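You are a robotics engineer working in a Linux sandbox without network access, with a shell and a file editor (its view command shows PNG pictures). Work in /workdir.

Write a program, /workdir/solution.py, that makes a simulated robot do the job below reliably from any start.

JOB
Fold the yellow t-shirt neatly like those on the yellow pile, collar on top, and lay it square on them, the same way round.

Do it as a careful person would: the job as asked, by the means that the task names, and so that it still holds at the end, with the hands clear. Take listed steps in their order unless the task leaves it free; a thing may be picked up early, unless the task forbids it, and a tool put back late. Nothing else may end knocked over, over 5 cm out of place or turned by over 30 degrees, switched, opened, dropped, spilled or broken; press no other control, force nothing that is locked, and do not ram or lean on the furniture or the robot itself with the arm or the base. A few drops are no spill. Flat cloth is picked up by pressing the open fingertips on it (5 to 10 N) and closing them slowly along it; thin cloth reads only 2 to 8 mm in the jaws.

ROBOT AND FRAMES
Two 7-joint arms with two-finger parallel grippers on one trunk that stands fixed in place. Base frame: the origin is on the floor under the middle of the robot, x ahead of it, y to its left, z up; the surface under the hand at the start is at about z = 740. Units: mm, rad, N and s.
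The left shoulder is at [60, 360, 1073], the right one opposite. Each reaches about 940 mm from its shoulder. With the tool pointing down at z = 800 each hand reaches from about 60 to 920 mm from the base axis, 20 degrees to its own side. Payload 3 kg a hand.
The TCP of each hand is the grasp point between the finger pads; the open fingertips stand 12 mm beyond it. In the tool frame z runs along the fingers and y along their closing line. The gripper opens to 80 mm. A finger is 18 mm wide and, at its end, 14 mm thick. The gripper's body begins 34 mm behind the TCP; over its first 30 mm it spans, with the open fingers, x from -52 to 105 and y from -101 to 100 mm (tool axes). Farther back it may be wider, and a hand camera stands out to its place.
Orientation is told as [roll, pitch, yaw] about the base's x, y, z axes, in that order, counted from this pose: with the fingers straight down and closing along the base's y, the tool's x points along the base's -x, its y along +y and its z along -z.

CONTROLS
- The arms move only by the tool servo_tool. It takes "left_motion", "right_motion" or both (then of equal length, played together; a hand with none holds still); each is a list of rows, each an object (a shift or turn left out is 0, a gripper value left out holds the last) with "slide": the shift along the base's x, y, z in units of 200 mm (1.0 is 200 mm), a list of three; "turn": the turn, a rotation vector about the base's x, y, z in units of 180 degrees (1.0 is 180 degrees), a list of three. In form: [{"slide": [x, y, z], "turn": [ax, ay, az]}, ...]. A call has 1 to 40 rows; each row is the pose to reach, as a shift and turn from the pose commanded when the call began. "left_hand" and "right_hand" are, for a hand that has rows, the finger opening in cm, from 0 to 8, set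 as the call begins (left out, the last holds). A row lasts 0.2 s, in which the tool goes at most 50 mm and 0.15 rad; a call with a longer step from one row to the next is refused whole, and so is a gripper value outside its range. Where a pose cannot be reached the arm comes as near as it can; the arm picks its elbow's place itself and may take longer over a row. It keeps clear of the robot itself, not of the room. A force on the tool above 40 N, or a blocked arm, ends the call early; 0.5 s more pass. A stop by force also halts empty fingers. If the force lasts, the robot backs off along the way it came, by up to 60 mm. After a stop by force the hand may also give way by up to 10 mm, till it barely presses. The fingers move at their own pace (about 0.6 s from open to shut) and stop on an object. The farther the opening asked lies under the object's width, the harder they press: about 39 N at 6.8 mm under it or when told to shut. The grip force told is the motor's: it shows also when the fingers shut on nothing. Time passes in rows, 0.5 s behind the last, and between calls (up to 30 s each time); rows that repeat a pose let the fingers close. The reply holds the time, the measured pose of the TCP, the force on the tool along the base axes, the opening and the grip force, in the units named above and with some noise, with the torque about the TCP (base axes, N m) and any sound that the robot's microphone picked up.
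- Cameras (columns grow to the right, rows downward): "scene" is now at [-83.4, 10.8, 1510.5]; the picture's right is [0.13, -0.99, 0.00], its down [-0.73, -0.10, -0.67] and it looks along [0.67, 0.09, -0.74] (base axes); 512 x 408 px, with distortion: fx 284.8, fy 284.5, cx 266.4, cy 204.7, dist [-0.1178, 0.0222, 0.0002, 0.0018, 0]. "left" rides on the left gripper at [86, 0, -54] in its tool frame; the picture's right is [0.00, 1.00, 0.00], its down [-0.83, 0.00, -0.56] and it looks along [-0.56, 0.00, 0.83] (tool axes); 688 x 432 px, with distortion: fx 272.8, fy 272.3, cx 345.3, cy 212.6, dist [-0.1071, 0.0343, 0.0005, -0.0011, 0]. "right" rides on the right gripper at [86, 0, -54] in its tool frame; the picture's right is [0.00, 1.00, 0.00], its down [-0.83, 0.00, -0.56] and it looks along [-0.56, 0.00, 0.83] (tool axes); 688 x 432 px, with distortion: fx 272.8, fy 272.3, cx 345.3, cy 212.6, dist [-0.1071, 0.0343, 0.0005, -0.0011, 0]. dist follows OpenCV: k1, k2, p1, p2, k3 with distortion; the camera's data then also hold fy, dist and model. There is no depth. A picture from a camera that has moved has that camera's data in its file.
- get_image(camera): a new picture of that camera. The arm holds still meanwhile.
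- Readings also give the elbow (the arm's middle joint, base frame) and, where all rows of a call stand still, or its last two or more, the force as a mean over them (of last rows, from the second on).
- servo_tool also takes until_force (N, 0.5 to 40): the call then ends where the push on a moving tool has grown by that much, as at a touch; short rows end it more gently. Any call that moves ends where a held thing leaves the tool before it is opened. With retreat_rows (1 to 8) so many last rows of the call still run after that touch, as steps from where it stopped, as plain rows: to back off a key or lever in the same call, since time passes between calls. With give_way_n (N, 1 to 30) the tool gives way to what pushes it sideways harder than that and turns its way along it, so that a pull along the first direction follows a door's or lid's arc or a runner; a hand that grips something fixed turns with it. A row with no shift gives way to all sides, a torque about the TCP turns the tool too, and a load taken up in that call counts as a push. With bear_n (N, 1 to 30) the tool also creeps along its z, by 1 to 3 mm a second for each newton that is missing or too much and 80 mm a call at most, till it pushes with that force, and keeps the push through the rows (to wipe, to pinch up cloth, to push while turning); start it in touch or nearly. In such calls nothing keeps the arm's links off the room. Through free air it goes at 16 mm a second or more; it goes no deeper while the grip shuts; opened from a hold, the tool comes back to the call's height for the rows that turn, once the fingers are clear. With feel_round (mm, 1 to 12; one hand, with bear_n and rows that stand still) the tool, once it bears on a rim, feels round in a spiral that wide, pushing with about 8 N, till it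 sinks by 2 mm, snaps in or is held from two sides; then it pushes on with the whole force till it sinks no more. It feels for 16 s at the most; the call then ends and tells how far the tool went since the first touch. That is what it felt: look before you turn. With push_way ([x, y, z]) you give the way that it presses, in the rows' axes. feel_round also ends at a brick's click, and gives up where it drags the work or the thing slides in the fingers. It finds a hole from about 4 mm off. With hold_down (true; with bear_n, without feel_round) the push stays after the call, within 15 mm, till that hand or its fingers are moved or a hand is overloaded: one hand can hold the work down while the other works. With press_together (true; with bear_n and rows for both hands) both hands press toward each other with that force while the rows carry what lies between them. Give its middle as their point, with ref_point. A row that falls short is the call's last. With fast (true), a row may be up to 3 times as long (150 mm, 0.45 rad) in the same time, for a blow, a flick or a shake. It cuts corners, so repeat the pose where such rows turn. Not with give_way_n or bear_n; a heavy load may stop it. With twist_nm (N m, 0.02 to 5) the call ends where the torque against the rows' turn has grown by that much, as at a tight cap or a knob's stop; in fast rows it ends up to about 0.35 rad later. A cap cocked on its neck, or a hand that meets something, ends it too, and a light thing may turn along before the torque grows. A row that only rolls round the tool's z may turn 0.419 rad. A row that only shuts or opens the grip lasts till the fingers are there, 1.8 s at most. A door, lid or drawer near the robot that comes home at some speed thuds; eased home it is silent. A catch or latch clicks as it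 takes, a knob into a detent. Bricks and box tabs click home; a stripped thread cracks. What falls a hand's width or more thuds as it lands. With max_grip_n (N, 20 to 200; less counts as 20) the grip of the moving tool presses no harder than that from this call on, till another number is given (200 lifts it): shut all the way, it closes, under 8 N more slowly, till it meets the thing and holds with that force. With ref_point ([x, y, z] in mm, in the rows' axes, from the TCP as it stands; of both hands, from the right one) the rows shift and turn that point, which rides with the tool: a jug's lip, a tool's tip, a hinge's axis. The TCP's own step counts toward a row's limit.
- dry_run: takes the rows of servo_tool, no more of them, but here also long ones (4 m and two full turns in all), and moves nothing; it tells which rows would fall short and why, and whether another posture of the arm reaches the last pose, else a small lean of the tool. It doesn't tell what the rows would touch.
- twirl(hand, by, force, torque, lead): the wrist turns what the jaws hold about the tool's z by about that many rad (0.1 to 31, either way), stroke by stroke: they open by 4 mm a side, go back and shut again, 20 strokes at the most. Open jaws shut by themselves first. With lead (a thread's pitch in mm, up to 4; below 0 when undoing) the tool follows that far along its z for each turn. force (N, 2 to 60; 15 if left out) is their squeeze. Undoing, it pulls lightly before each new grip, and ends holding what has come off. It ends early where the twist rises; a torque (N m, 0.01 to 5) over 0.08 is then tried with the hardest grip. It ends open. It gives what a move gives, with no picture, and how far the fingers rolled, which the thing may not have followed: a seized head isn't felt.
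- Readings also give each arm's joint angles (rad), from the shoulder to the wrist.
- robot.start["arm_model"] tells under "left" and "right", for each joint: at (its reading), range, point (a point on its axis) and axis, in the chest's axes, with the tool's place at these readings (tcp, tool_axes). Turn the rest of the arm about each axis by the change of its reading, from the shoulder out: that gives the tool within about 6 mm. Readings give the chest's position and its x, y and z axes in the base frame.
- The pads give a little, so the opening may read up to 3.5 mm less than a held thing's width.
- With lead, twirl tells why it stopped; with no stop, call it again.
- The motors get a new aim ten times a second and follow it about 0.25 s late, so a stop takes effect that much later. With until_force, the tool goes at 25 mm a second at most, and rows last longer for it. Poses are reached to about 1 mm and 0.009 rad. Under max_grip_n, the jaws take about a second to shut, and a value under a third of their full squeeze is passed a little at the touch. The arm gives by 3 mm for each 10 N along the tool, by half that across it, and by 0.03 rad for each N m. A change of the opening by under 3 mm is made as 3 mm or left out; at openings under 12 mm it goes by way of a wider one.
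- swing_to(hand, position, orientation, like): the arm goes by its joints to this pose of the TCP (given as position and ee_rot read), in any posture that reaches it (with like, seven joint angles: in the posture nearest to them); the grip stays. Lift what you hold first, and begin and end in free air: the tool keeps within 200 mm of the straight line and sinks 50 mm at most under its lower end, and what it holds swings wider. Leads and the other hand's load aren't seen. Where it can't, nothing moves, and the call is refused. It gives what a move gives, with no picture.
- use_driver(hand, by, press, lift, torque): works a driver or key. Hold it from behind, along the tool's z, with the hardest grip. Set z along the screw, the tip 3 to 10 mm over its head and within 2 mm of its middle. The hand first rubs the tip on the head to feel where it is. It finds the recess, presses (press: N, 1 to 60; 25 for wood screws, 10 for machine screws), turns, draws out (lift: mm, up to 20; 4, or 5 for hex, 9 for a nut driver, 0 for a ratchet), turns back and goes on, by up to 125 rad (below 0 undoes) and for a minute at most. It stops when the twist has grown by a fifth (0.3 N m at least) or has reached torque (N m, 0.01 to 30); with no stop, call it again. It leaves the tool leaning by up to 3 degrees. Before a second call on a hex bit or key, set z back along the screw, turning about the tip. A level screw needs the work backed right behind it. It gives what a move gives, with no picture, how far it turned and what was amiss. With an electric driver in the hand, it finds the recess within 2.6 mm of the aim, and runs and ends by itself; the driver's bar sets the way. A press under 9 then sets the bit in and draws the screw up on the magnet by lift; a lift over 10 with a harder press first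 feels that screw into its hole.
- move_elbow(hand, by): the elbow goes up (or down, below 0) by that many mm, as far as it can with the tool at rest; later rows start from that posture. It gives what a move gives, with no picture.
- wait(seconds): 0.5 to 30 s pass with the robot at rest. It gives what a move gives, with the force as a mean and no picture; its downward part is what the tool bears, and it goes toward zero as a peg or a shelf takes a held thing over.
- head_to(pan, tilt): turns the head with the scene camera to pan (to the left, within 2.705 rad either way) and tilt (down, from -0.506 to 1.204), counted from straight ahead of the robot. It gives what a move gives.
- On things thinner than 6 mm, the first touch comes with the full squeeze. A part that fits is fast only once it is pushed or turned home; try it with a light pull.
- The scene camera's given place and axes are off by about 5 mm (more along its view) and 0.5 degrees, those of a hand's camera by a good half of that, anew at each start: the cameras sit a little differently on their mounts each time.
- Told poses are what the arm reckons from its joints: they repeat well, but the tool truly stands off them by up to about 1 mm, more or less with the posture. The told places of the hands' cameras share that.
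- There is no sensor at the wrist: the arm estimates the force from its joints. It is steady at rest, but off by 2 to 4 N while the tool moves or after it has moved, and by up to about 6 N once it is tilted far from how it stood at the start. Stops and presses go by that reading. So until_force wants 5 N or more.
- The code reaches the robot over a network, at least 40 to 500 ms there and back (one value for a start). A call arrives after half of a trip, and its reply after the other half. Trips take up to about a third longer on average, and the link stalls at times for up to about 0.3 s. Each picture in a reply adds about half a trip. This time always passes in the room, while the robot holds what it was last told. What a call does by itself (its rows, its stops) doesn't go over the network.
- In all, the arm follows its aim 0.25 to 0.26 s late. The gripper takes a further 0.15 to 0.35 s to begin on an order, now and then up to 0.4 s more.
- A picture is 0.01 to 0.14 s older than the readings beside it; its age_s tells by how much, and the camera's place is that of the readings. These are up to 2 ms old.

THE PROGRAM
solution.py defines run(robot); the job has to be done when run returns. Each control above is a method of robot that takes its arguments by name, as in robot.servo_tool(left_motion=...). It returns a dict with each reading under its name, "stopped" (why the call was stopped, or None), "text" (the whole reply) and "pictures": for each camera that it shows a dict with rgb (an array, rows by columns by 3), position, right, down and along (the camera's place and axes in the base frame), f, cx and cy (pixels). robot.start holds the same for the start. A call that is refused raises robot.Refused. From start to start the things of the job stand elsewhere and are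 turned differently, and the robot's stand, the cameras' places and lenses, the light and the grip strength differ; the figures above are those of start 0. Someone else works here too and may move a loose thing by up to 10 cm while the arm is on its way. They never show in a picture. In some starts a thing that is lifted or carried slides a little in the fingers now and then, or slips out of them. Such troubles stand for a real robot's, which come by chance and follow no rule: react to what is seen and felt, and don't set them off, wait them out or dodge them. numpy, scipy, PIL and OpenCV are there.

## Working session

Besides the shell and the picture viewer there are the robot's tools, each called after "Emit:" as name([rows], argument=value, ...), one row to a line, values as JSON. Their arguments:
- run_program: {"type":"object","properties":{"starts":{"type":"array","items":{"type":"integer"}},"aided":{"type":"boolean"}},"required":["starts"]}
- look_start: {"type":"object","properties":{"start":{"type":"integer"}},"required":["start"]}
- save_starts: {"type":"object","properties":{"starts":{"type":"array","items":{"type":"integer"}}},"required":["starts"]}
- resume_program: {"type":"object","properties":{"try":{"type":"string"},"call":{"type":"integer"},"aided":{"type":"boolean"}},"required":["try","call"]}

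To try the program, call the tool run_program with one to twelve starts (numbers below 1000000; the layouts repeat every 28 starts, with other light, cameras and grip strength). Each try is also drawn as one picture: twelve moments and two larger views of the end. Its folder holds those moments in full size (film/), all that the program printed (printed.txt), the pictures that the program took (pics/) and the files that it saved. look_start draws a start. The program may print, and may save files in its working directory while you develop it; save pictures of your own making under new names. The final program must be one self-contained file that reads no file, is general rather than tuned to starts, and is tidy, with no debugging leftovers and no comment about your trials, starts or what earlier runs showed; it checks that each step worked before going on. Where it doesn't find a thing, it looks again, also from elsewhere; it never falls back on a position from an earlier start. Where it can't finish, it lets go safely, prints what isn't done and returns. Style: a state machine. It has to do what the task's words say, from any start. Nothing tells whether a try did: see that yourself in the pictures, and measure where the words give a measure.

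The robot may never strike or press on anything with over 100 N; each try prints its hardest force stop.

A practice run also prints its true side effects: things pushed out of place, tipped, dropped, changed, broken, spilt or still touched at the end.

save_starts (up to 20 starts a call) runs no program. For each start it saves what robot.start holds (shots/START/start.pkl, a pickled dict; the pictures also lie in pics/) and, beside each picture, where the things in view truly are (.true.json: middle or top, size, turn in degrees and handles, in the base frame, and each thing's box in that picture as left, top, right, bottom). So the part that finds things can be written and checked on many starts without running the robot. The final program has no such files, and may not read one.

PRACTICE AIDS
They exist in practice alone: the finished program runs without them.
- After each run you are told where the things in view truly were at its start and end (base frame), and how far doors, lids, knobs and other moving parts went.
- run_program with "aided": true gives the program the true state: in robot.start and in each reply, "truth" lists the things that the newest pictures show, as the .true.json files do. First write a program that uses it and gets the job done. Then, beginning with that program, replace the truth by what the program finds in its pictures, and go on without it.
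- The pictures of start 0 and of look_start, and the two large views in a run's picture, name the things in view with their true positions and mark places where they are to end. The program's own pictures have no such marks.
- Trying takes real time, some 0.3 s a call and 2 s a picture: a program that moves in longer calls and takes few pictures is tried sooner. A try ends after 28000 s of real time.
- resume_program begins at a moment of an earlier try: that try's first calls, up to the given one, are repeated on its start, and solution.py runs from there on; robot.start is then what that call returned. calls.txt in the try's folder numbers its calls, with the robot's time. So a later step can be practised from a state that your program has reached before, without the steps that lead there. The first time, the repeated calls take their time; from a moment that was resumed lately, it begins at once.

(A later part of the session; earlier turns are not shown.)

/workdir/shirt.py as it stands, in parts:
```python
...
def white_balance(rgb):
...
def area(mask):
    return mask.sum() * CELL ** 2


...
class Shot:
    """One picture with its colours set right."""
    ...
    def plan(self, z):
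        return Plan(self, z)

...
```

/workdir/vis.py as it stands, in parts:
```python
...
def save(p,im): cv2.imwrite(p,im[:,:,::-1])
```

View /workdir/v/a.png

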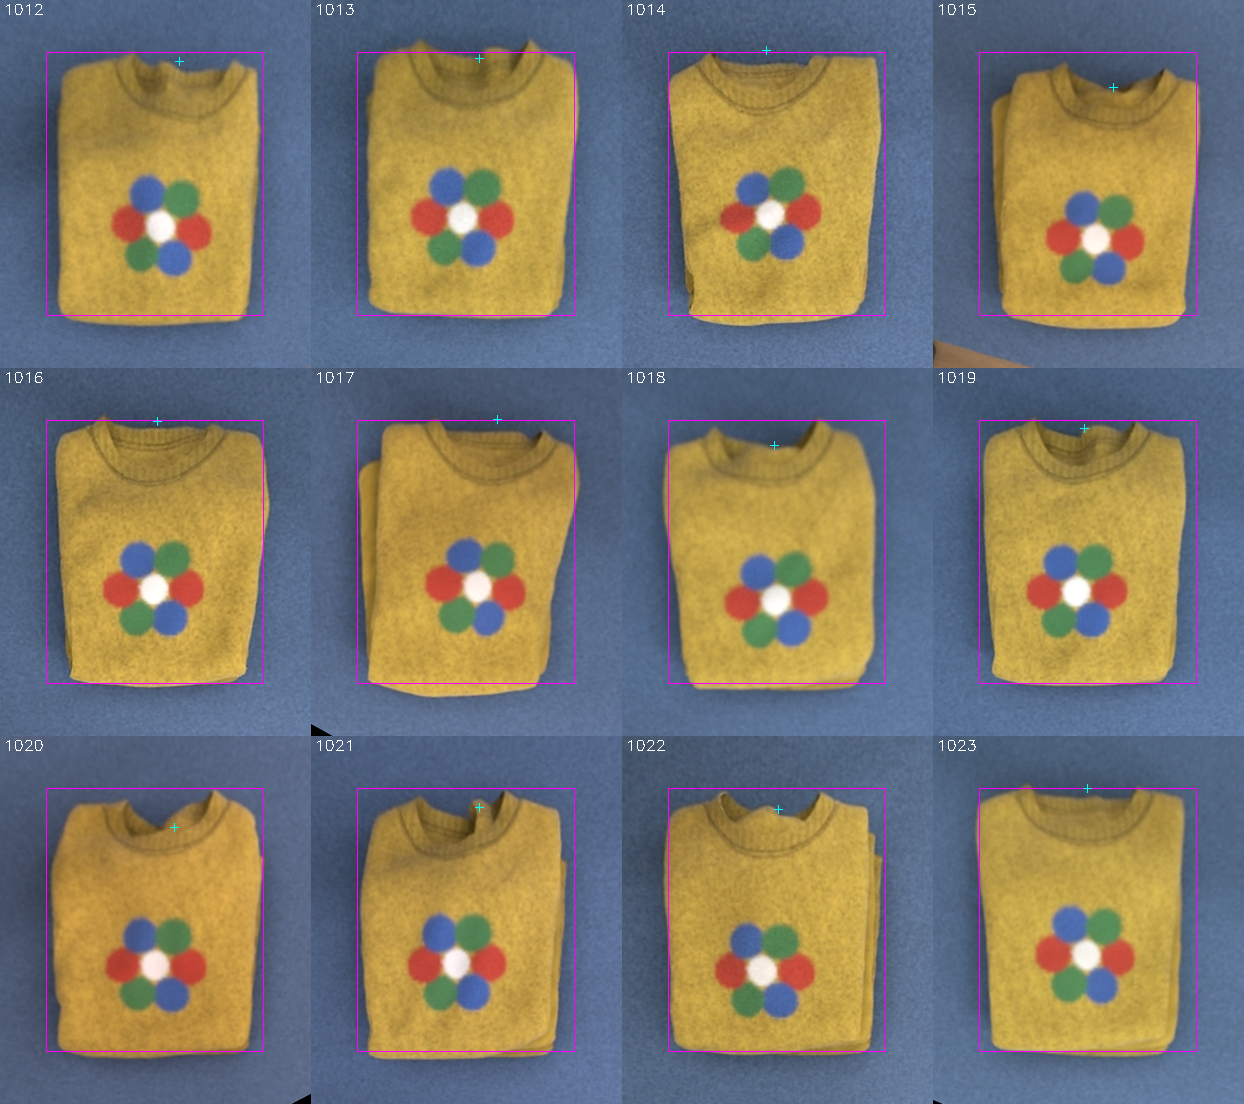

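```bash
cd /workdir && cat runs/022_start1022/printed.txt; head -3 runs/022_start1022/calls.txt; awk '{printf "%s:%s:%s ", $1,$2,substr($4,1,3)}' runs/022_start1022/calls.txt | fold -w 220; echo; ls runs/022_start1022/pics/*.png | xargs -n1 basename | tr '\n' ' '; ls runs/022_start1022/film; echo; awk '$1>200{printf "%s:%s:%s ", $1,$2,substr($4,1,3)}' runs/022_start1017/calls.txt | fold -w 220; echo;  ls runs/022_start1017/pics/*.png | xargs -n1 basename | tr '\n' ' '
```

```text
Setback in take_hem: a move was stopped: stopped in row 2 (left hand): the force on the tool passed its limit at 40 N (the readings are from after the stop); the commanded pose is now the measured one.
Done: the shirt lies folded and square on the pile, collar on top.
1 2.4 s servo_tool
2 2.5 s get_image
3 5.7 s servo_tool
1:2.4:ser 2:2.5:get 3:5.7:ser 4:5.8:get 5:6.2:get 6:9.2:swi 7:10.6:ser 8:10.7:get 9:12.6:ser 10:18.2:ser 11:20.4:ser 12:21.7:hea 13:25.3:ser 14:25.4:get 15:26.8:ser 16:26.9:get 17:28.6:ser 18:28.6:get 19:28.9:get 20:30.6
:ser 21:36.2:ser 22:37.9:ser 23:40.1:ser 24:41.9:ser 25:45.7:ser 26:45.8:get 27:48.2:ser 28:49.8:ser 29:53.0:ser 30:55.9:ser 31:57.7:ser 32:57.8:get 33:62.0:ser 34:62.1:get 35:63.7:ser 36:63.8:get 37:65.3:ser 38:65.4:get
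 39:65.6:get 40:67.7:ser 41:71.0:ser 42:73.5:ser 43:75.5:ser 44:77.5:ser 45:77.5:get 46:79.2:ser 47:79.2:get 48:80.8:ser 49:80.8:get 50:81.0:get 51:82.9:ser 52:84.5:ser 53:87.9:ser 54:91.1:ser 55:92.4:hea 56:92.5:get 57:
95.5:ser 58:97.5:ser 59:97.6:get 60:101.9:ser 61:103.3:ser 62:104.7:ser 63:105.9:ser 64:109.5:ser 65:112.7:ser 66:114.7:ser 67:119.1:ser 68:121.7:ser 69:124.2:swi 70:127.4:ser 71:127.5:get 72:134.1:ser 73:135.5:ser 74:13
6.7:ser 75:139.8:ser 76:142.0:ser 77:143.9:ser 78:147.9:ser 79:150.8:ser 80:153.2:swi 81:156.4:ser 82:156.5:get 83:161.5:ser 84:162.9:ser 85:164.3:ser 86:165.6:mov 87:166.5:ser 88:168.7:ser 89:170.1:ser 90:172.1:ser 91:1
74.5:swi 92:175.8:hea 93:179.4:ser 94:179.5:get 95:181.0:swi 96:182.4:ser 97:182.5:get 98:184.0:ser 99:184.1:get 100:184.3:get 101:186.2:ser 102:191.8:ser 103:194.0:ser 104:196.1:ser 105:198.1:ser 106:198.2:get 107:199.9
:ser 108:200.0:get 109:201.5:ser 110:201.6:get 111:201.8:get 112:203.6:ser 113:205.4:ser 114:207.6:ser 115:209.6:ser 116:211.4:ser 117:211.5:get 118:212.9:ser 119:213.1:get 120:214.5:ser 121:214.6:get 122:214.8:get 123:2
17.4:ser 124:223.8:ser 125:227.4:ser 126:230.7:ser 127:232.0:hea 128:232.1:get 129:235.6:ser 130:238.4:ser 131:238.5:get 132:243.0:ser 133:244.4:ser 134:245.8:ser 135:247.0:ser 136:250.5:ser 137:253.5:ser 138:255.5:ser 1
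39:256.7:mov 140:261.3:ser 141:264.0:ser 142:266.5:swi 143:269.7:ser 144:269.8:get 145:273.3:ser 146:274.7:ser 147:276.1:ser 148:278.5:ser 149:284.9:ser 150:286.3:ser 151:287.7:ser 152:292.3:ser 153:295.3:ser 154:297.1:s
er 155:298.5:mov 156:302.6:ser 157:305.3:ser 158:308.5:swi 159:310.2:swi 160:313.4:ser 161:313.5:get 162:318.6:ser 163:320.0:ser 164:321.2:ser 165:324.4:ser 166:326.5:ser 167:330.0:ser 168:334.5:ser 169:335.6:mov 170:338
.0:ser 171:340.5:swi 172:346.3:ser 173:346.4:get 174:351.3:ser 175:352.7:ser 176:358.3:ser 177:362.9:ser 178:365.3:ser 179:368.6:swi 180:370.2:ser 181:376.2:ser 182:379.2:ser 183:379.3:get 184:383.9:ser 185:385.3:ser 186
:386.7:ser 187:389.5:ser 188:391.9:ser 189:395.3:swi 190:400.7:ser 191:406.5:ser 192:409.5:ser 193:409.6:get 194:415.9:ser 195:417.5:ser 196:418.9:ser 197:420.7:ser 198:425.3:ser 199:426.6:mov 200:429.4:ser 201:431.0:swi
 202:434.2:ser 203:442.4:ser 204:445.4:ser 205:445.5:get 206:448.4:ser 207:448.6:get 208:454.8:ser 209:456.2:ser 210:457.6:ser 211:459.0:ser 212:461.0:ser 213:464.2:ser 214:469.4:ser 215:473.6:ser 216:476.0:ser 217:478.9
:ser 218:478.9:get 219:480.7:ser 220:489.3:ser 221:495.3:ser 222:498.0:ser 223:500.3:ser 224:502.4:ser 225:504.6:ser 226:506.6:ser 227:509.6:ser 228:511.4:ser 229:511.5:get 230:514.3:swi 231:516.0:ser 232:516.1:get 233:5
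18.9:ser 234:520.2:ser 235:523.2:ser 236:526.2:ser 237:528.1:ser 238:528.2:get 
000_left.png 000_right.png 000_scene.png 002_right.png 005_right.png 006_left.png 009_left.png 018_scene.png 020_right.png 022_right.png 023_scene.png 032_left.png 040_left.png 043_scene.png 045_left.png 047_left.png 048_scene.png 056_scene.png 058_right.png 060_right.png 061_scene.png 068_scene.png 071_left.png 088_right.png 102_right.png 117_scene.png 120_left.png 122_left.png 123_scene.png 130_scene.png 132_right.png 134_right.png 135_scene.png 141_scene.png 143_left.png 145_left.png 146_scene.png 153_scene.png 156_left.png 171_right.png 191_right.png 205_right.png 216_right.png 228_right.png 241_right.png 243_right.png 256_right.png 268_right.png 271_left.png 277_left.png 00_0s.png
01_29s.png
02_56s.png
03_78s.png
04_109s.png
05_162s.png
06_184s.png
07_227s.png
08_308s.png
09_407s.png
10_455s.png
11_528s.png

201:463.1:get 202:464.7:ser 203:464.9:get 204:465.3:get 205:467.5:ser 206:470.4:ser 207:473.9:ser 208:477.2:ser 209:478.6:hea 210:478.8:get 211:481.7:ser 212:483.8:ser 213:484.0:get 214:488.3:ser 215:489.8:ser 216:491.3:
ser 217:492.8:ser 218:494.2:mov 219:497.3:ser 220:499.9:ser 221:502.2:ser 222:506.7:ser 223:509.4:ser 224:512.0:swi 225:515.3:ser 226:515.5:get 227:520.4:ser 228:521.9:ser 229:524.4:ser 230:527.8:ser 231:529.9:ser 232:53
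2.0:ser 233:536.1:ser 234:539.4:ser 235:541.9:swi 236:545.2:ser 237:545.4:get 238:552.0:ser 239:553.5:ser 240:556.0:ser 241:557.2:mov 242:561.0:ser 243:563.1:ser 244:567.4:ser 245:569.1:ser 246:571.4:ser 247:572.9:ser 24
8:574.9:ser 249:577.8:swi 250:579.2:hea 251:583.3:ser 252:583.5:get 253:585.1:swi 254:587.0:ser 255:587.2:get 256:588.8:ser 257:589.0:get 258:589.4:get 259:591.3:ser 260:597.0:ser 261:599.3:ser 262:601.4:ser 263:603.5:se
r 264:603.7:get 265:605.5:ser 266:605.7:get 267:607.4:ser 268:607.6:get 269:607.9:get 270:609.7:ser 271:615.4:ser 272:618.5:ser 273:620.2:ser 274:620.4:get 275:622.2:ser 276:622.5:get 277:624.1:ser 278:624.3:get 279:624.
6:get 280:626.4:ser 281:629.9:ser 282:633.2:ser 283:636.5:ser 284:637.9:hea 285:638.1:get 286:641.1:ser 287:643.2:ser 288:643.4:get 289:648.1:ser 290:649.6:ser 291:651.1:ser 292:652.4:ser 293:656.0:ser 294:659.1:ser 295:
661.4:ser 296:662.7:mov 297:667.2:ser 298:669.7:ser 299:672.4:swi 300:674.4:swi 301:677.7:ser 302:677.9:get 303:684.6:ser 304:686.9:ser 305:688.4:ser 306:689.6:mov 307:693.3:ser 308:695.7:ser 309:700.0:ser 310:704.2:ser 
311:707.5:ser 312:710.0:swi 313:716.3:ser 314:716.5:get 315:720.5:ser 316:722.2:ser 317:723.7:ser 318:725.8:ser 319:731.9:ser 320:733.4:ser 321:734.7:ser 322:738.5:ser 323:741.1:ser 324:743.3:ser 325:747.5:ser 326:750.0:
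ser 327:752.6:swi 328:756.0:ser 329:756.1:get 330:761.2:ser 331:763.4:ser 332:764.9:ser 333:770.6:ser 334:771.8:mov 335:775.7:ser 336:777.9:ser 337:782.4:ser 338:787.1:ser 339:789.7:ser 340:792.3:swi 341:798.2:ser 342:79
8.4:get 343:802.9:ser 344:804.4:ser 345:806.1:ser 346:809.2:ser 347:811.7:ser 348:815.2:swi 349:816.9:ser 350:822.8:ser 351:825.9:ser 352:826.1:get 353:830.7:ser 354:832.2:ser 355:837.9:ser 356:841.0:ser 357:843.7:ser 35
8:846.5:swi 359:847.6:swi 360:849.5:ser 361:855.6:ser 362:858.7:ser 363:858.9:get 364:861.9:ser 365:863.4:ser 366:864.9:ser 367:866.4:ser 368:871.1:ser 369:873.8:ser 370:877.1:ser 371:885.2:ser 372:888.3:ser 373:888.5:ge
t 374:891.6:ser 375:891.8:get 376:898.4:ser 377:899.9:ser 378:901.4:ser 379:902.9:ser 380:904.4:ser 381:906.6:ser 382:910.1:ser 383:914.2:ser 384:918.8:ser 385:925.7:ser 386:927.6:swi 387:931.9:ser 388:932.1:get 389:934.
1:ser 390:942.8:ser 391:948.8:ser 392:951.3:ser 393:953.6:ser 394:955.7:ser 395:963.4:ser 396:965.6:ser 397:972.3:ser 398:974.2:ser 399:974.4:get 400:977.3:swi 401:979.9:ser 402:980.1:get 403:983.6:ser 404:985.1:ser 405:
988.1:ser 406:991.0:ser 407:993.1:ser 408:993.3:get 
000_left.png 000_right.png 000_scene.png 002_right.png 005_right.png 006_left.png 010_left.png 018_scene.png 020_right.png 022_right.png 023_scene.png 032_left.png 040_left.png 043_scene.png 045_left.png 047_left.png 048_scene.png 056_scene.png 058_right.png 060_right.png 061_scene.png 068_scene.png 071_left.png 088_right.png 102_right.png 117_right.png 129_right.png 142_right.png 155_right.png 157_right.png 168_right.png 180_right.png 183_left.png 187_right.png 189_right.png 200_scene.png 203_left.png 205_left.png 206_scene.png 212_scene.png 214_right.png 216_right.png 217_scene.png 223_scene.png 225_left.png 227_left.png 228_scene.png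 234_scene.png 236_right.png 238_right.png 239_scene.png 245_scene.png 248_right.png 262_right.png 274_right.png 290_scene.png 293_left.png 295_left.png 296_scene.png 302_scene.png 304_right.png 306_right.png 307_scene.png 312_scene.png 314_right.png 316_right.png 317_scene.png 323_scene.png 326_left.png 341_right.png 354_right.png 370_right.png 384_right.png 394_right.png 406_right.png 417_right.png 419_right.png 433_right.png 444_right.png 448_left.png 454_left.png 
```

```bash
cd /workdir && cmp solution.py solution_022.py && echo identical && wc -l solution.py && python -c "import ast;ast.parse(open('solution.py').read());print('parses')" && grep -nE "open\(|truth|pickle|imwrite|imread|\.save\(|np\.load" solution.py; grep -nE "^(import|from) " solution.py; sed -n 1,70p solution.py
```

```text
identical
1389 solution.py
parses
12:from collections import namedtuple
14:import cv2
15:import numpy as np
16:from scipy import ndimage
17:from scipy.optimize import least_squares
18:from scipy.spatial.transform import Rotation
"""Fold the yellow t-shirt from the basket and lay it on the yellow pile.

A state machine: each state of Job does one step, or checks one, and returns the next state.

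    survey > pick_up > shake_out (make_room) > find_corner > inspect
    inspect > take_shoulders | take_hem | pick_corner, till the shirt lies flat on its face
    fold_side > check_side (twice) > fold_in_half > check_packet > stack > check_pile > return_basket

A failed check leads to start_over, or by search to take_off; any other setback leads to recover.
Lengths are in mm and angles in degrees, in the base frame.
"""
from collections import namedtuple

import cv2
import numpy as np
from scipy import ndimage
from scipy.optimize import least_squares
from scipy.spatial.transform import Rotation

HANDS = ("left", "right")
OTHER = {"left": "right", "right": "left"}
SIDE = {"left": 1, "right": -1}
DOWN = np.diag([-1.0, 1.0, -1.0])
WRIST = 154
BODY = np.array([[x, y, -34] for x in (-45, 35) for y in (-100, -50, 0, 50, 100)]
                + [[105, y, -34] for y in (-25, 25)]) @ DOWN
PAD = np.array([[9, y, z] for y in (41, 43, 45) for z in (-4, 0, 4, 8)]) @ DOWN
PARK_POINT = {"left": (470, 345, 1200), "right": (580, -450, 1130)}
PARK_JOINTS = {"left": (0, -0.47, 0, 2.22, 0, 1.4, -0.35), "right": (-0.1, -0.1, -0.05, 2.03, 0, 1.2, -0.52)}

TABLE = 740.0
RIM = TABLE + 60
PILE_TOP = TABLE + 41

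# Half of the flat shirt: u across it, v from the hem to the collar.
HALF = np.array([[0, 0], [155, 0], [152, 245], [192, 228], [240, 318], [138, 378], [52, 410], [0, 400]], float)
OUTLINE = np.vstack([HALF, HALF[::-1] * [-1, 1]])
HEM, CUFF, PRINT = HALF[1], HALF[4], np.array([0.0, 245.0])
LENGTH = HALF[:, 1].max()
SHOULDER = 150

# The side folds taper, so that the flaps overlap and the hem's end hides under the collar's end.
FOLD_LEVELS = np.array([10.0, 335.0])
FOLD_EDGES = np.array([65.0, 91.0])

TIME_LIMIT = 2000
TIME_TO_REDO = 450
MOST_SETBACKS = 12

CELL = 2.0
ORIGIN = np.array([100.0, -1000.0])
GRID = ORIGIN + CELL * np.stack(np.meshgrid(np.arange(520), np.arange(800), indexing="ij"), -1)


class Setback(Exception):
    """A step did not work."""


# ---------------------------------------------------------------- geometry

def unit(v):
    v = np.asarray(v, float)
    return v / np.linalg.norm(v)


def perp(v):
    return np.array([-v[1], v[0]])


def heading(v):
```

Emit:
run_program(starts=[1024,1025,1026,1027], aided=false)

```text
start 1024: the program ran to its end; ended at 99 s after 72 calls; force stops 0; side effects: none; picture: runs/023_start1024/film.png
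truly, at the start (base frame, mm): yellow t-shirt middle [704.0, 103.0, 778.0], its own corners (two of the hem, then the upper outer ends) [[685.0, 71.0, 746.0], [685.0, 130.0, 746.0], [661.0, 186.0, 746.0], [752.0, 67.0, 746.0]], the middle of its top edge [707.0, 147.0, 792.0], 18% lying open; felt basket middle [696.0, 112.0, 770.0], turned -81.0 degrees
truly, at the end (base frame, mm): yellow t-shirt middle [704.0, 103.0, 778.0], its own corners (two of the hem, then the upper outer ends) [[685.0, 71.0, 746.0], [685.0, 130.0, 746.0], [661.0, 186.0, 746.0], [752.0, 67.0, 746.0]], the middle of its top edge [707.0, 147.0, 792.0], 18% lying open; folded yellow t-shirt middle [723.0, -667.0, 771.0], turned -70.0 degrees
Setback in survey: the table was not found.
Setback in survey: the table was not found.
Setback in survey: the table was not found.
Setback in survey: the table was not found.
Setback in survey: the table was not found.
Setback in survey: the table was not found.
Setback in survey: the table was not found.
Setback in survey: the table was not found.
Setback in survey: the table was not found.
Setback in survey: the table was not found.
Setback in survey: the table was not found.
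Setback in survey: the table was not found.
Not done: the shirt does not lie folded on the pile.

start 1025: the program ran to its end; ended at 560 s after 248 calls; force stops 0; side effects: none; picture: runs/023_start1025/film.png
truly, at the start (base frame, mm): yellow t-shirt middle [616.0, 210.0, 778.0], its own corners (two of the hem, then the upper outer ends) [[587.0, 186.0, 746.0], [608.0, 242.0, 746.0], [604.0, 302.0, 746.0], [649.0, 160.0, 746.0]], the middle of its top edge [634.0, 251.0, 792.0], 18% lying open; felt basket middle [611.0, 221.0, 770.0], turned -100.0 degrees
truly, at the end (base frame, mm): yellow t-shirt middle [520.0, -548.0, 795.0], its own corners (two of the hem, then the upper outer ends) [[562.0, -547.0, 787.0], [587.0, -528.0, 784.0], [597.0, -567.0, 793.0], [599.0, -516.0, 786.0]], the middle of its top edge [641.0, -507.0, 783.0], 29% lying open; folded yellow t-shirt middle [530.0, -538.0, 771.0], turned -62.0 degrees; folded yellow t-shirt middle [533.0, -549.0, 750.0], turned -65.0 degrees; felt basket middle [612.0, 219.0, 770.0], turned -101.0 degrees
Setback in shake_out: the cloth has caught on a finger of the left hand.
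Setback in shake_out: the cloth has caught on a finger of the left hand.
Done: the shirt lies folded and square on the pile, collar on top.

start 1026: the program ran to its end; ended at 428 s after 164 calls; force stops 0; side effects: none; picture: runs/023_start1026/film.png
truly, at the start (base frame, mm): yellow t-shirt middle [696.0, 236.0, 778.0], its own corners (two of the hem, then the upper outer ends) [[679.0, 203.0, 746.0], [676.0, 262.0, 746.0], [649.0, 316.0, 746.0], [746.0, 203.0, 746.0]], the middle of its top edge [697.0, 280.0, 792.0], 19% lying open; felt basket middle [687.0, 245.0, 770.0], turned -78.0 degrees
truly, at the end (base frame, mm): yellow t-shirt middle [557.0, -474.0, 795.0], its own corners (two of the hem, then the upper outer ends) [[631.0, -502.0, 793.0], [633.0, -458.0, 795.0], [587.0, -482.0, 800.0], [607.0, -417.0, 798.0]], the middle of its top edge [675.0, -454.0, 783.0], 27% lying open; felt basket middle [687.0, 246.0, 770.0], turned -78.0 degrees; folded yellow t-shirt middle [572.0, -475.0, 771.0], turned -82.0 degrees; folded yellow t-shirt middle [574.0, -478.0, 750.0], turned -84.0 degrees
Done: the shirt lies folded and square on the pile, collar on top.

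start 1027: the program ran to its end; ended at 425 s after 164 calls; force stops 0; side effects: none; picture: runs/023_start1027/film.png
truly, at the start (base frame, mm): yellow t-shirt middle [700.0, 103.0, 778.0], its own corners (two of the hem, then the upper outer ends) [[680.0, 72.0, 746.0], [683.0, 132.0, 746.0], [661.0, 188.0, 746.0], [747.0, 65.0, 746.0]], the middle of its top edge [705.0, 147.0, 792.0], 18% lying open; felt basket middle [693.0, 113.0, 770.0], turned -83.0 degrees
truly, at the end (base frame, mm): yellow t-shirt middle [712.0, -573.0, 796.0], its own corners (two of the hem, then the upper outer ends) [[771.0, -572.0, 788.0], [767.0, -522.0, 793.0], [791.0, -593.0, 787.0], [765.0, -547.0, 802.0]], the middle of its top edge [824.0, -536.0, 783.0], 26% lying open; felt basket middle [693.0, 121.0, 770.0], turned -83.0 degrees; folded yellow t-shirt middle [726.0, -575.0, 771.0], turned -73.0 degrees; folded yellow t-shirt middle [728.0, -579.0, 750.0], turned -76.0 degrees
Done: the shirt lies folded and square on the pile, collar on top.
```

```bash
cd /workdir && ls runs/023_start1024/pics | head -30; ls runs/023_start1024/pics | wc -l; head -20 runs/023_start1024/calls.txt; grep -n "table" solution.py | head -60; ls
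```

```text
000_left.json
000_left.png
000_right.json
000_right.png
000_scene.json
000_scene.png
002_right.json
002_right.png
010_right.json
010_right.png
017_right.json
017_right.png
025_right.json
025_right.png
032_right.json
032_right.png
039_right.json
039_right.png
047_right.json
047_right.png
054_right.json
054_right.png
061_right.json
061_right.png
068_right.json
068_right.png
076_right.json
076_right.png
083_right.json
083_right.png
30
1 2.1 s servo_tool
2 2.2 s get_image
3 3.7 s servo_tool
4 5.3 s servo_tool
5 7.0 s swing_to
6 8.6 s swing_to
7 10.3 s servo_tool
8 10.4 s get_image
9 12.0 s servo_tool
10 13.7 s servo_tool
11 15.5 s swing_to
12 17.0 s swing_to
13 18.9 s servo_tool
14 19.0 s get_image
15 20.6 s servo_tool
16 22.2 s servo_tool
17 23.9 s swing_to
18 25.4 s swing_to
19 27.1 s servo_tool
20 27.2 s get_image
135:    """Pose with the fingers pointing toward `way` by up to `most` degrees, as far as reach and table allow."""
176:    """Masks of the shirts' yellow, the red and green of their print, and the table's blue."""
272:        self.table = morph(blue & ~self.cloth, cv2.MORPH_OPEN, 4)
294:    """Axes on the table: u across a garment, v from its hem or fold toward its collar."""
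645:        """Picture of a place on the table; an idle other hand goes out of the way."""
674:        table = np.any(blobs(plan.table, 3000), 0) & self.top
675:        solid = morph(convex(table) & ~table & plan.seen, cv2.MORPH_OPEN, 25)
734:        """Cost and pitch of a pose with the fingertips on the table, within reach and clear of the basket."""
877:        """Lift the shirt by both hands, draw it taut and trail it onto the table till the hands are at `end`.
963:        """Find the table's edges, the pile, the basket and the shirt in it; after a setback, from elsewhere."""
968:        table = nearest(blobs(plan.table, 100000), (600, -200), "table")
969:        self.near = np.median([GRID[:, j, 0][table[:, j]].min() for j in np.flatnonzero(table.any(0))])
971:        self.top &= GRID[..., 1] > GRID[table][:, 1].min()
980:        table = nearest(blobs(shot.plan(TABLE).table & self.top, 50000), heap, "table")
981:        self.left_edge = np.median([GRID[i, :, 1][table[i]].max() for i in np.flatnonzero(table.any(1))])
1036:        """Slide the emptied basket to the table's left edge."""
1114:        """Lift the shirt off the table by the point that looks most like a corner of its hem."""
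1130:        """Lay the shirt out by its shoulders, on its face; if it would end face up, first lay it along the table.
1148:        """Lay the shirt out by its hem, along the table, ready for folding."""
1293:        """Lower the hanging shirt onto the free middle of the table."""
1303:        """Look for the shirt in the basket and on the table; failing that, it lies on the pile."""
1355:        repeatable = (self.fold_side, self.check_side, self.fold_in_half, self.check_packet, self.stack,
1366:            untouched = self.arms.grips == grips and state in repeatable
__pycache__
brief.py
build.py
chk.py
dev.py
dview.py
elb.py
elb2.py
fin.py
fin_more.py
final.py
fit2.py
fit3.py
fit_dev.py
folds.py
hybrid.py
kin.py
lay.py
lib0.py
lowp.py
meas.py
miss.py
mock.py
pad.py
part1.py
part2.py
perr.py
pics
pilev.py
pilev2.py
place.py
res.py
runs
seq.py
sh.py
shirt.py
shirt_011.py
shirt_014.py
shirt_015.py
shirt_017.py
shirt_018.py
shirt_019.py
shirt_022.py
shots
show.sh
sidecal.py
solution.py
solution_019.py
solution_022.py
start0
sv.py
sw.py
t1.py
t2.py
t3.py
v
vis.py
```

View /workdir/runs/023_start1024/film.png

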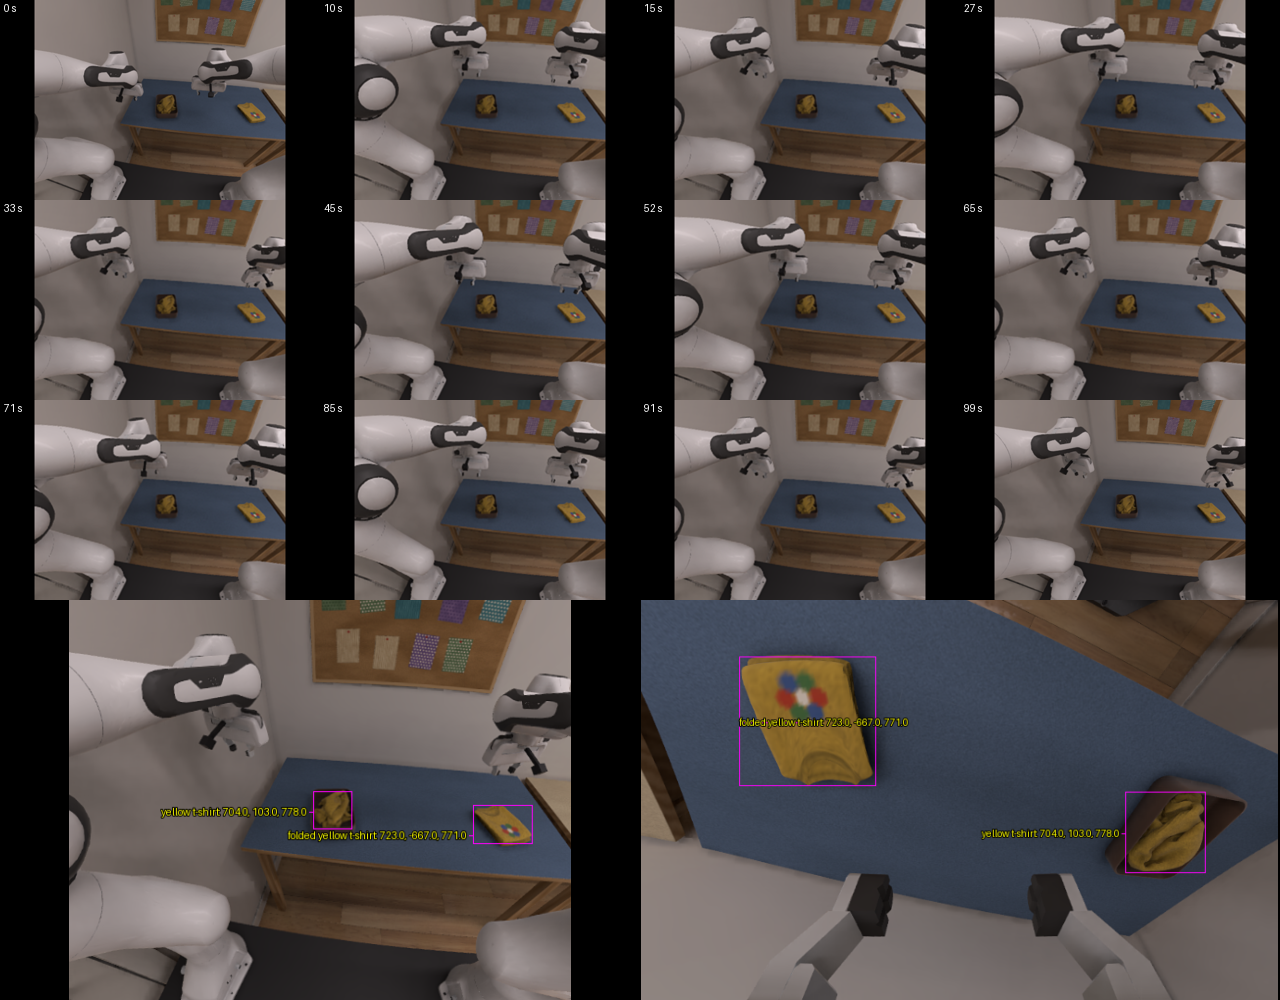

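```bash
cd /workdir && sed -n 160,300p shirt.py; echo ......; sed -n 625,700p shirt.py; echo ......; sed -n 955,1000p shirt.py; cat build.py; diff <(cat shirt.py) solution.py | head -40
```

```text
    k1, k2, p1, p2, k3 = picture["dist"]
    r2 = x * x + y * y
    gain = 1 + r2 * (k1 + r2 * (k2 + r2 * k3))
    u = picture["f"] * (x * gain + 2 * p1 * x * y + p2 * (r2 + 2 * x * x)) + picture["cx"]
    v = picture["fy"] * (y * gain + p1 * (r2 + 2 * y * y) + 2 * p2 * x * y) + picture["cy"]
    hidden = (depth < 1) | (r2 > 4)
    return np.where(hidden, -1e3, u).astype(np.float32), np.where(hidden, -1e3, v).astype(np.float32)


def white_balance(rgb):
    image = cv2.GaussianBlur(rgb, (0, 0), 1).astype(np.float32)
    light = image.max(2)
    grey = (image.min(2) > 0.8 * light) & (light > np.percentile(light, 60)) & (light < 245)
    if grey.sum() < 200:
        return np.ones(3, np.float32)
    return 1 / np.median(image[grey] / image[grey][:, 1:2], 0)


def colours(image):
    """Masks of the shirts' yellow, the red and green of their print, and the table's blue."""
    hue, sat, light = cv2.split(cv2.cvtColor(image, cv2.COLOR_RGB2HSV))
    lit = light > 0.05
    yellow = (hue > 35) & (hue < 64) & (sat > 0.45) & lit
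    red = (np.abs(wrap(hue)) < 12) & (sat > 0.5) & lit
    green = (hue >= 64) & (hue < 160) & (sat > 0.35) & lit
    blue = (hue > 185) & (hue < 255) & (sat > 0.12)
    return yellow, red, green, blue


def disc(radius):
    size = 2 * int(round(radius / CELL)) + 1
    return cv2.getStructuringElement(cv2.MORPH_ELLIPSE, (size, size))


def morph(mask, operation, radius):
    return cv2.morphologyEx(mask.astype(np.uint8), operation, disc(radius)) > 0


def area(mask):
    return mask.sum() * CELL ** 2


def blobs(mask, least):
    labels, count = ndimage.label(mask)
    sizes = np.bincount(labels.ravel())[1:] * CELL ** 2
    return [labels == i + 1 for i in np.argsort(-sizes) if sizes[i] >= least]


def nearest(masks, point, name):
    if not masks:
        raise Setback("the %s was not found" % name)
    return min(masks, key=lambda mask: np.linalg.norm(GRID[mask].mean(0) - point))


def filled(polygon):
    cells = np.round((np.asarray(polygon) - ORIGIN) / CELL * 8).astype(np.int32)[:, ::-1]
    return cv2.fillPoly(np.zeros(GRID.shape[:2], np.uint8), [cells], 1, shift=3) > 0


def convex(mask):
    return filled(cv2.convexHull(GRID[mask].astype(np.float32))[:, 0])


def distance_map(mask):
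    """Signed distance to the mask's border, below zero inside."""
    def depth(m):
        return cv2.distanceTransform(m.astype(np.uint8), cv2.DIST_L2, 5)
    return CELL * np.where(mask, 0.5 - depth(mask), depth(~mask) - 0.5)


def value_at(field, points):
    cells = (np.asarray(points)[..., :2] - ORIGIN) / CELL
    return ndimage.map_coordinates(field, np.moveaxis(cells, -1, 0), order=1, mode="nearest")


class Shot:
    """One picture with its colours set right."""

    def __init__(self, picture, gain, on_hand):
        self.picture = picture
        self.image = cv2.GaussianBlur(picture["rgb"].astype(np.float32), (0, 0), 0.8) * gain / 255
        self.clear_rows = picture["cy"] + 0.36 * picture["fy"] if on_hand else self.image.shape[0]

    def shows_cloth(self, points, except_for=None):
        """Which of these points lie on cloth in the picture; the hull of `except_for` does not count."""
        yellow, red, green, _ = colours(self.image)
        cloth = (yellow | red | green).astype(np.uint8)
        if except_for is not None:
            pixels = np.column_stack(project(self.picture, except_for)).astype(np.int32)
            cv2.fillConvexPoly(cloth, cv2.convexHull(pixels), 0)
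        return ndimage.map_coordinates(cloth, project(self.picture, points)[::-1], order=0) > 0

    def plan(self, z):
        return Plan(self, z)

    def hidden_by(self, corners, z):
        """Mask of what a body with these corners hides of the plan at this height."""
        eye = np.asarray(self.picture["position"])
        cast = eye[:2] + (corners - eye)[:, :2] * (z - eye[2]) / (corners[:, 2:] - eye[2])
        return filled(cv2.convexHull(cast.astype(np.float32))[:, 0])


class Plan:
    """A picture redrawn from above, for things at one height."""

    def __init__(self, shot, z):
        u, v = project(shot.picture, np.dstack([GRID, np.full(GRID.shape[:2], z)]))
        self.seen = (u > 1) & (v > 1) & (u < shot.image.shape[1] - 2) & (v < shot.clear_rows - 2)
        self.image = cv2.remap(shot.image, u, v, cv2.INTER_LINEAR)
        yellow, red, green, blue = (m & self.seen for m in colours(self.image))
        near_yellow = morph(morph(yellow, cv2.MORPH_OPEN, 3), cv2.MORPH_DILATE, 30)
        self.red = morph(red & near_yellow, cv2.MORPH_OPEN, 4)
        cloth = morph(yellow | self.red | (green & near_yellow), cv2.MORPH_CLOSE, 2)
        self.cloth = morph(ndimage.binary_fill_holes(cloth), cv2.MORPH_OPEN, 3)
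        self.print = morph(morph(self.cloth & ~yellow, cv2.MORPH_OPEN, 4), cv2.MORPH_CLOSE, 6)
        self.table = morph(blue & ~self.cloth, cv2.MORPH_OPEN, 4)

    def creases(self):
        """Mask of the narrow dark lines."""
        light = cv2.GaussianBlur(np.log(self.image[..., 0] + 1e-3), (0, 0), 1.2)
        return cv2.morphologyEx(light, cv2.MORPH_BLACKHAT, disc(12)) > 0.16


class Print:
    """The print on a folded shirt's chest: its middle, its two spreads and the direction of its red parts."""

    def __init__(self, plan, within):
        found = [mask for mask in blobs(plan.print & within, 300) if area(mask & plan.red) > 100]
        if not found:
            raise Setback("no print shows on the pile")
        self.mask = found[0]
        self.middle = GRID[self.mask].mean(0)
        self.spreads = np.sqrt(np.linalg.eigvalsh(np.cov(GRID[self.mask].T)))
        self.angle = heading(np.linalg.eigh(np.cov(GRID[self.mask & plan.red].T))[1][:, 1])


class Frame:
    """Axes on the table: u across a garment, v from its hem or fold toward its collar."""

    def __init__(self, origin, angle):
        self.origin, self.angle = np.asarray(origin, float), angle
......

    def must_redo(self, flaws):
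        """Whether a step with these flaws is to be done anew; that takes time."""
        if flaws:
            print("Not neat: %s." % ", ".join(flaws))
        note("FLAWS", flaws)  # dev
        return bool(flaws) and not self.out_of_time(TIME_TO_REDO)

    # ---- seeing

    def shot(self, camera):
        """Take a picture; a hand's own also shows whether cloth has caught on one of its open fingers."""
        arms = self.arms
        shot = Shot(arms.call("get_image", camera=camera)["pictures"][camera], self.gain[camera], camera in HANDS)
        if camera in HANDS and arms.now[camera + "_finger_gap"] > 77:
            for side in (-1, 1):
                if shot.shows_cloth(arms.position(camera) + arms.turn(camera).apply(PAD * [1, side, 1])).mean() > 0.7:
                    raise Setback("the cloth has caught on a finger of the %s hand" % camera)
        return shot

    def viewpoint(self, hand, target, height, yaw=0):
        point = at(np.asarray(target) + toward(yaw) * (95 - 0.34 * height), TABLE + height - 68)
        turn = attitude(yaw, 10)
        while extension(hand, point, turn) > 700:
            point[:2] -= 5 * toward(azimuth(hand, point))
        return point, turn

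    def look(self, hand, target, height=470, yaw=0):
        """Picture of a place on the table; an idle other hand goes out of the way."""
        if OTHER[hand] not in self.arms.holding:
            self.arms.park(OTHER[hand])
        self.arms.move({hand: [self.viewpoint(hand, target, height, yaw)]}, grip={hand: 80}, rest=1)
        return self.shot(hand)

    def shirt_in(self, plan):
        found = blobs(plan.cloth & self.top & (self.to_pile > 16), 6000)
        if not found:
            raise Setback("the shirt is not where it was put")
        return found[0]

    def measure_pile(self, shot, around):
        low, high = shot.plan(TABLE + 6), shot.plan(PILE_TOP - 2)
        mask = nearest(blobs(low.cloth & high.cloth, 20000), around, "pile")
        self.pile_print = Print(high, mask)
        self.pile = Block(mask, heading(GRID[mask].mean(0) - self.pile_print.middle))
        self.to_pile = distance_map(mask)
        note("pile", self.pile)  # dev

    def find_pile(self):
        """Measure the pile anew, from right above it."""
        for _ in range(3):
            around = self.pile.middle
            self.measure_pile(self.look("right", around, 400 + 30 * (self.setbacks % 3)), around)
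            if np.linalg.norm(self.pile.middle - around) < 15:
                break

    def measure_basket(self, shot, around):
        plan = shot.plan(RIM)
        table = np.any(blobs(plan.table, 3000), 0) & self.top
        solid = morph(convex(table) & ~table & plan.seen, cv2.MORPH_OPEN, 25)
        mask = convex(nearest(blobs(solid, 20000), around, "basket"))
        middle, sides, angle = cv2.minAreaRect(GRID[mask].astype(np.float32))
        note("basket", np.round(middle), np.round(sides), "%.1f" % angle)  # dev
        if self.basket_home is not None and abs(min(sides) - self.basket_width) > 25:
            raise Setback("the basket's rim is not clear to see")
        self.basket = Frame(middle, wrap(angle + 90 * (sides[1] > sides[0]), 180))
        self.basket_width = min(sides)
        self.to_basket = distance_map(mask)

    def find_basket(self, around):
        self.measure_basket(self.look("left", around - [0, 60], 420 + 30 * (self.setbacks % 3)), around)

    def lowest_point(self, holder):
        """Let the free hand face the hanging shirt's lower end, and find that from three points of view."""
        arms, hand, pile = self.arms, OTHER[holder], self.pile.box(25)
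        top = arms.position(holder)
......
            note("lean", hand, "%.0f" % np.degrees(lean.magnitude()))  # dev
        arms.move(ways, step=30, rest=1)

    def slide_basket(self, goal):
        """Take the basket by its right wall and slide it to this frame."""
        arms, hand = self.arms, "left"

        def pose(frame, z):
            return at(frame.world([self.basket_width / 2 - 6, 0]), z), attitude(frame.angle)

        for _ in range(4):
            basket = self.basket
            if np.linalg.norm(basket.origin - goal.origin) < 18 and abs(wrap(basket.angle - goal.angle, 180)) < 8:
                return
            arms.move({hand: [pose(basket, z) for z in (RIM + 70, RIM + 20, RIM - 16)]}, grip={hand: 56})
            arms.stay([hand], grip={hand: 0})
            if arms.now[hand + "_finger_gap"] > 1.5:
                self.basket_away = True
                arms.move({hand: [pose(basket, RIM - 14), pose(goal, RIM - 14), pose(goal, RIM - 16)]}, step=25)
            self.let_go([hand], 56)
            self.find_basket(goal.origin)
        raise Setback("the basket would not slide")

    # ---- states: getting the shirt flat

    def survey(self):
        """Find the table's edges, the pile, the basket and the shirt in it; after a setback, from elsewhere."""
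        arms, aside = self.arms, (0, 50, -50)[self.setbacks % 3]
        arms.move({"left": [self.viewpoint("left", (540 + aside, 180), 520)],
                   "right": [self.viewpoint("right", (540 + aside, -330), 520)]}, grip={h: 80 for h in HANDS}, rest=1)
        plan = self.shot("right").plan(TABLE)
        table = nearest(blobs(plan.table, 100000), (600, -200), "table")
        self.near = np.median([GRID[:, j, 0][table[:, j]].min() for j in np.flatnonzero(table.any(0))])
        self.top = (GRID[..., 0] > self.near + 3) & (GRID[..., 0] < self.near + 700)
        self.top &= GRID[..., 1] > GRID[table][:, 1].min()
        things = [GRID[mask].mean(0) for mask in blobs(plan.cloth & self.top, 8000)]
        if len(things) < 2:
            raise Setback("the shirt and the pile were not both found")
        heap, pile = max(things, key=lambda p: p[1]), min(things, key=lambda p: p[1])
        arms.move({"left": [self.viewpoint("left", heap, 450 + aside)],
                   "right": [self.viewpoint("right", pile, 400 + aside)]}, rest=1)
        self.measure_pile(self.shot("right"), pile)
        shot = self.shot("left")
        table = nearest(blobs(shot.plan(TABLE).table & self.top, 50000), heap, "table")
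        self.left_edge = np.median([GRID[i, :, 1][table[i]].max() for i in np.flatnonzero(table.any(1))])
        self.top &= GRID[..., 1] < self.left_edge + 20
import re,sys
s=''.join(l for l in open('shirt.py') if not l.rstrip().endswith('# dev'))
s=re.sub(r'\n{4,}','\n\n\n',s)
s=re.sub(r'([^\n])\n\n(class |def )',r'\1\n\n\n\2',s) 
s=re.sub(r'(# -{20,}[^\n]*)\n\n\n',r'\1\n\n',s)
assert 'note(' not in s and 'forced' not in s
open(sys.argv[1] if len(sys.argv)>1 else 'final.py','w').write(s)
print(len(s.split('\n')),'lines; longest',max(map(len,s.split('\n'))))
54,56d53
< def note(*words): pass  # dev
< def forced(name): return False  # dev
< STOP = None  # dev
344d340
<     def __repr__(self): return "Block(%.0f,%.0f a%.1f %.0fx%.0f out%.0f fill%.2f)" % (*self.middle, self.angle, self.width, self.length, self.sticks_out, self.fill)  # dev
440d435
<     def __repr__(self): return "Spread(%.0f,%.0f a%.1f ov%.2f top%.0f hem %s %s cuff %s %s area %.0f)" % (*self.origin, self.angle, self.overlap, self.top_gap, self.hem(-1).round(), self.hem(1).round(), self.corner([-.85, .5]).round(), self.corner([.85, .5]).round(), area(self.mask) / 1000)  # dev
508d502
<             note("swing refused")  # dev
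551d544
<         note("close hands %.0f" % gaps.min()) if gaps.min() < 200 else None  # dev
630d622
<         note("FLAWS", flaws)  # dev
671d662
<         note("pile", self.pile)  # dev
687d677
<         note("basket", np.round(middle), np.round(sides), "%.1f" % angle)  # dev
732d721
<         note("result", outline, "over %.0f across %.0f along %.0f size %.2f turn %.0f crease %.0f" % (pile.overhang(outline.mask), across, along, size, wrap(now.angle - before.angle, 180), area(plan.creases() & chest)))  # dev
740d728
<         tests["forced"] = forced("pile")  # dev
794d781
<         note("holds", [(round(hold.cost), bool(hold.ends_face_up)) for hold in options], "line", line)  # dev
811d797
<             note("pinch", hand, np.round(pinch.point), "cost %.0f yaw %.0f pitch %d end %.0f" % (pinch.cost, *pinch[2:]))  # dev
828d813
<             note("missed", list(ways))  # dev
889d873
<         note("span %.0f -> %.0f" % (span, self.pair()[2]))  # dev
908d891
<         self.shot("scene")  # dev
955d937
<             note("lean", hand, "%.0f" % np.degrees(lean.magnitude()))  # dev
1005d986
<         note("near", self.near, "left", self.left_edge, "heap", self.heap.round())  # dev
1012d992
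<         note("heap shift", (seen - self.heap).round())  # dev
1037d1016
<         if forced("put"): return self.put_down  # dev
```

View /workdir/runs/023_start1024/pics/002_right.png

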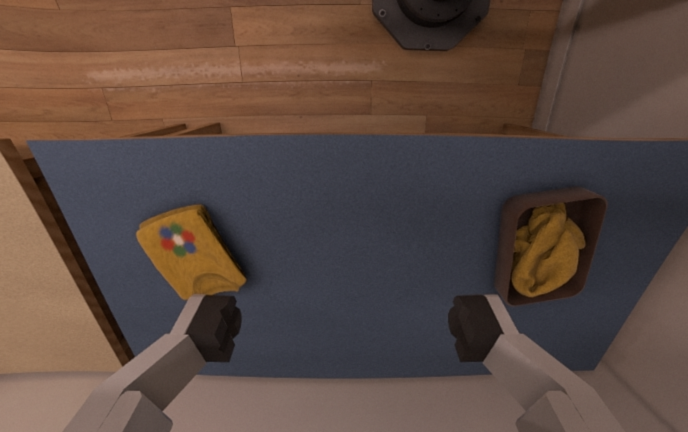

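```bash
cd /workdir && grep -n "gain\|white_balance" shirt.py; cat > wb0.py <<'E'
import json, numpy as np, cv2, solution as S
from PIL import Image
def load(p):
    d=json.load(open(p[:-4]+'.json')); d['rgb']=np.array(Image.open(p).convert('RGB')); return d
if __name__=='__main__':
    r='runs/023_start1024/pics/'
    for c in ('scene','left','right'):
        p=load(r+'000_%s.png'%c); print(c,S.white_balance(p['rgb']))
    g=S.white_balance(load(r+'000_right.png')['rgb'])
    p=load(r+'002_right.png'); print(p.keys())
    sh=S.Shot(p,g,True)
    hsv=cv2.cvtColor(sh.image,cv2.COLOR_RGB2HSV)
    print('table',hsv[200,350],'yellow',hsv[270,190],'floor',hsv[60,300],'wall',hsv[400,350],'finger',hsv[380,130])
    pl=sh.plan(740)
    print('table area',S.area(pl.table),'cloth',S.area(pl.cloth))
    out=np.clip(pl.image*255*1.3,0,255).astype(np.uint8)
    m=np.dstack([pl.cloth,pl.cloth,pl.table]).astype(np.uint8)*255
    a=np.array(Image.open(r+'000_right.png').convert('RGB'))
    im=cv2.GaussianBlur(a,(0,0),1).astype(np.float32); light=im.max(2)
    grey=(im.min(2)>0.8*light)&(light>np.percentile(light,60))&(light<245)
    print('grey px',grey.sum())
    b=a.copy(); b[grey]=(255,0,255)
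    top=np.hstack([out,m]); bot=np.zeros((432,1600,3),np.uint8); bot[:,:688]=a; bot[:,800:1488]=b
    Image.fromarray(np.vstack([top,bot])).save('v/wb0.png')
E
python wb0.py
```

```text
162:    gain = 1 + r2 * (k1 + r2 * (k2 + r2 * k3))
163:    u = picture["f"] * (x * gain + 2 * p1 * x * y + p2 * (r2 + 2 * x * x)) + picture["cx"]
164:    v = picture["fy"] * (y * gain + p1 * (r2 + 2 * y * y) + 2 * p2 * x * y) + picture["cy"]
169:def white_balance(rgb):
238:    def __init__(self, picture, gain, on_hand):
240:        self.image = cv2.GaussianBlur(picture["rgb"].astype(np.float32), (0, 0), 0.8) * gain / 255
617:        self.gain = {name: white_balance(picture["rgb"]) for name, picture in robot.start["pictures"].items()}
618:        self.basket_home = self.again = None
638:        shot = Shot(arms.call("get_image", camera=camera)["pictures"][camera], self.gain[camera], camera in HANDS)
808:        """Press the open fingertips on the cloth and close them; a hand that misses tries again, wider."""
1320:        """Lift the shirt off the pile again."""
1378:        if self.again:
1379:            return self.again
1403:            self.again = state if untouched and state != self.again else None
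scene [0.9193548 1.        1.0185184]
left [0.92473114 1.         1.0357143 ]
right [1.0142857 1.        0.8604651]
dict_keys(['position', 'right', 'down', 'along', 'f', 'cx', 'cy', 'fy', 'dist', 'model', 'age_s', 'rgb'])
table [1.6094305e+02 8.0897855e-03 2.3667490e-01] yellow [34.715866   0.7703803  0.6039149] floor [26.121666    0.55838794  0.5253615 ] wall [29.333925    0.33995503  0.48922133] finger [30.073593   0.3223952  0.6005909]
table area 284.0 cloth 6152.0
grey px 9068
```

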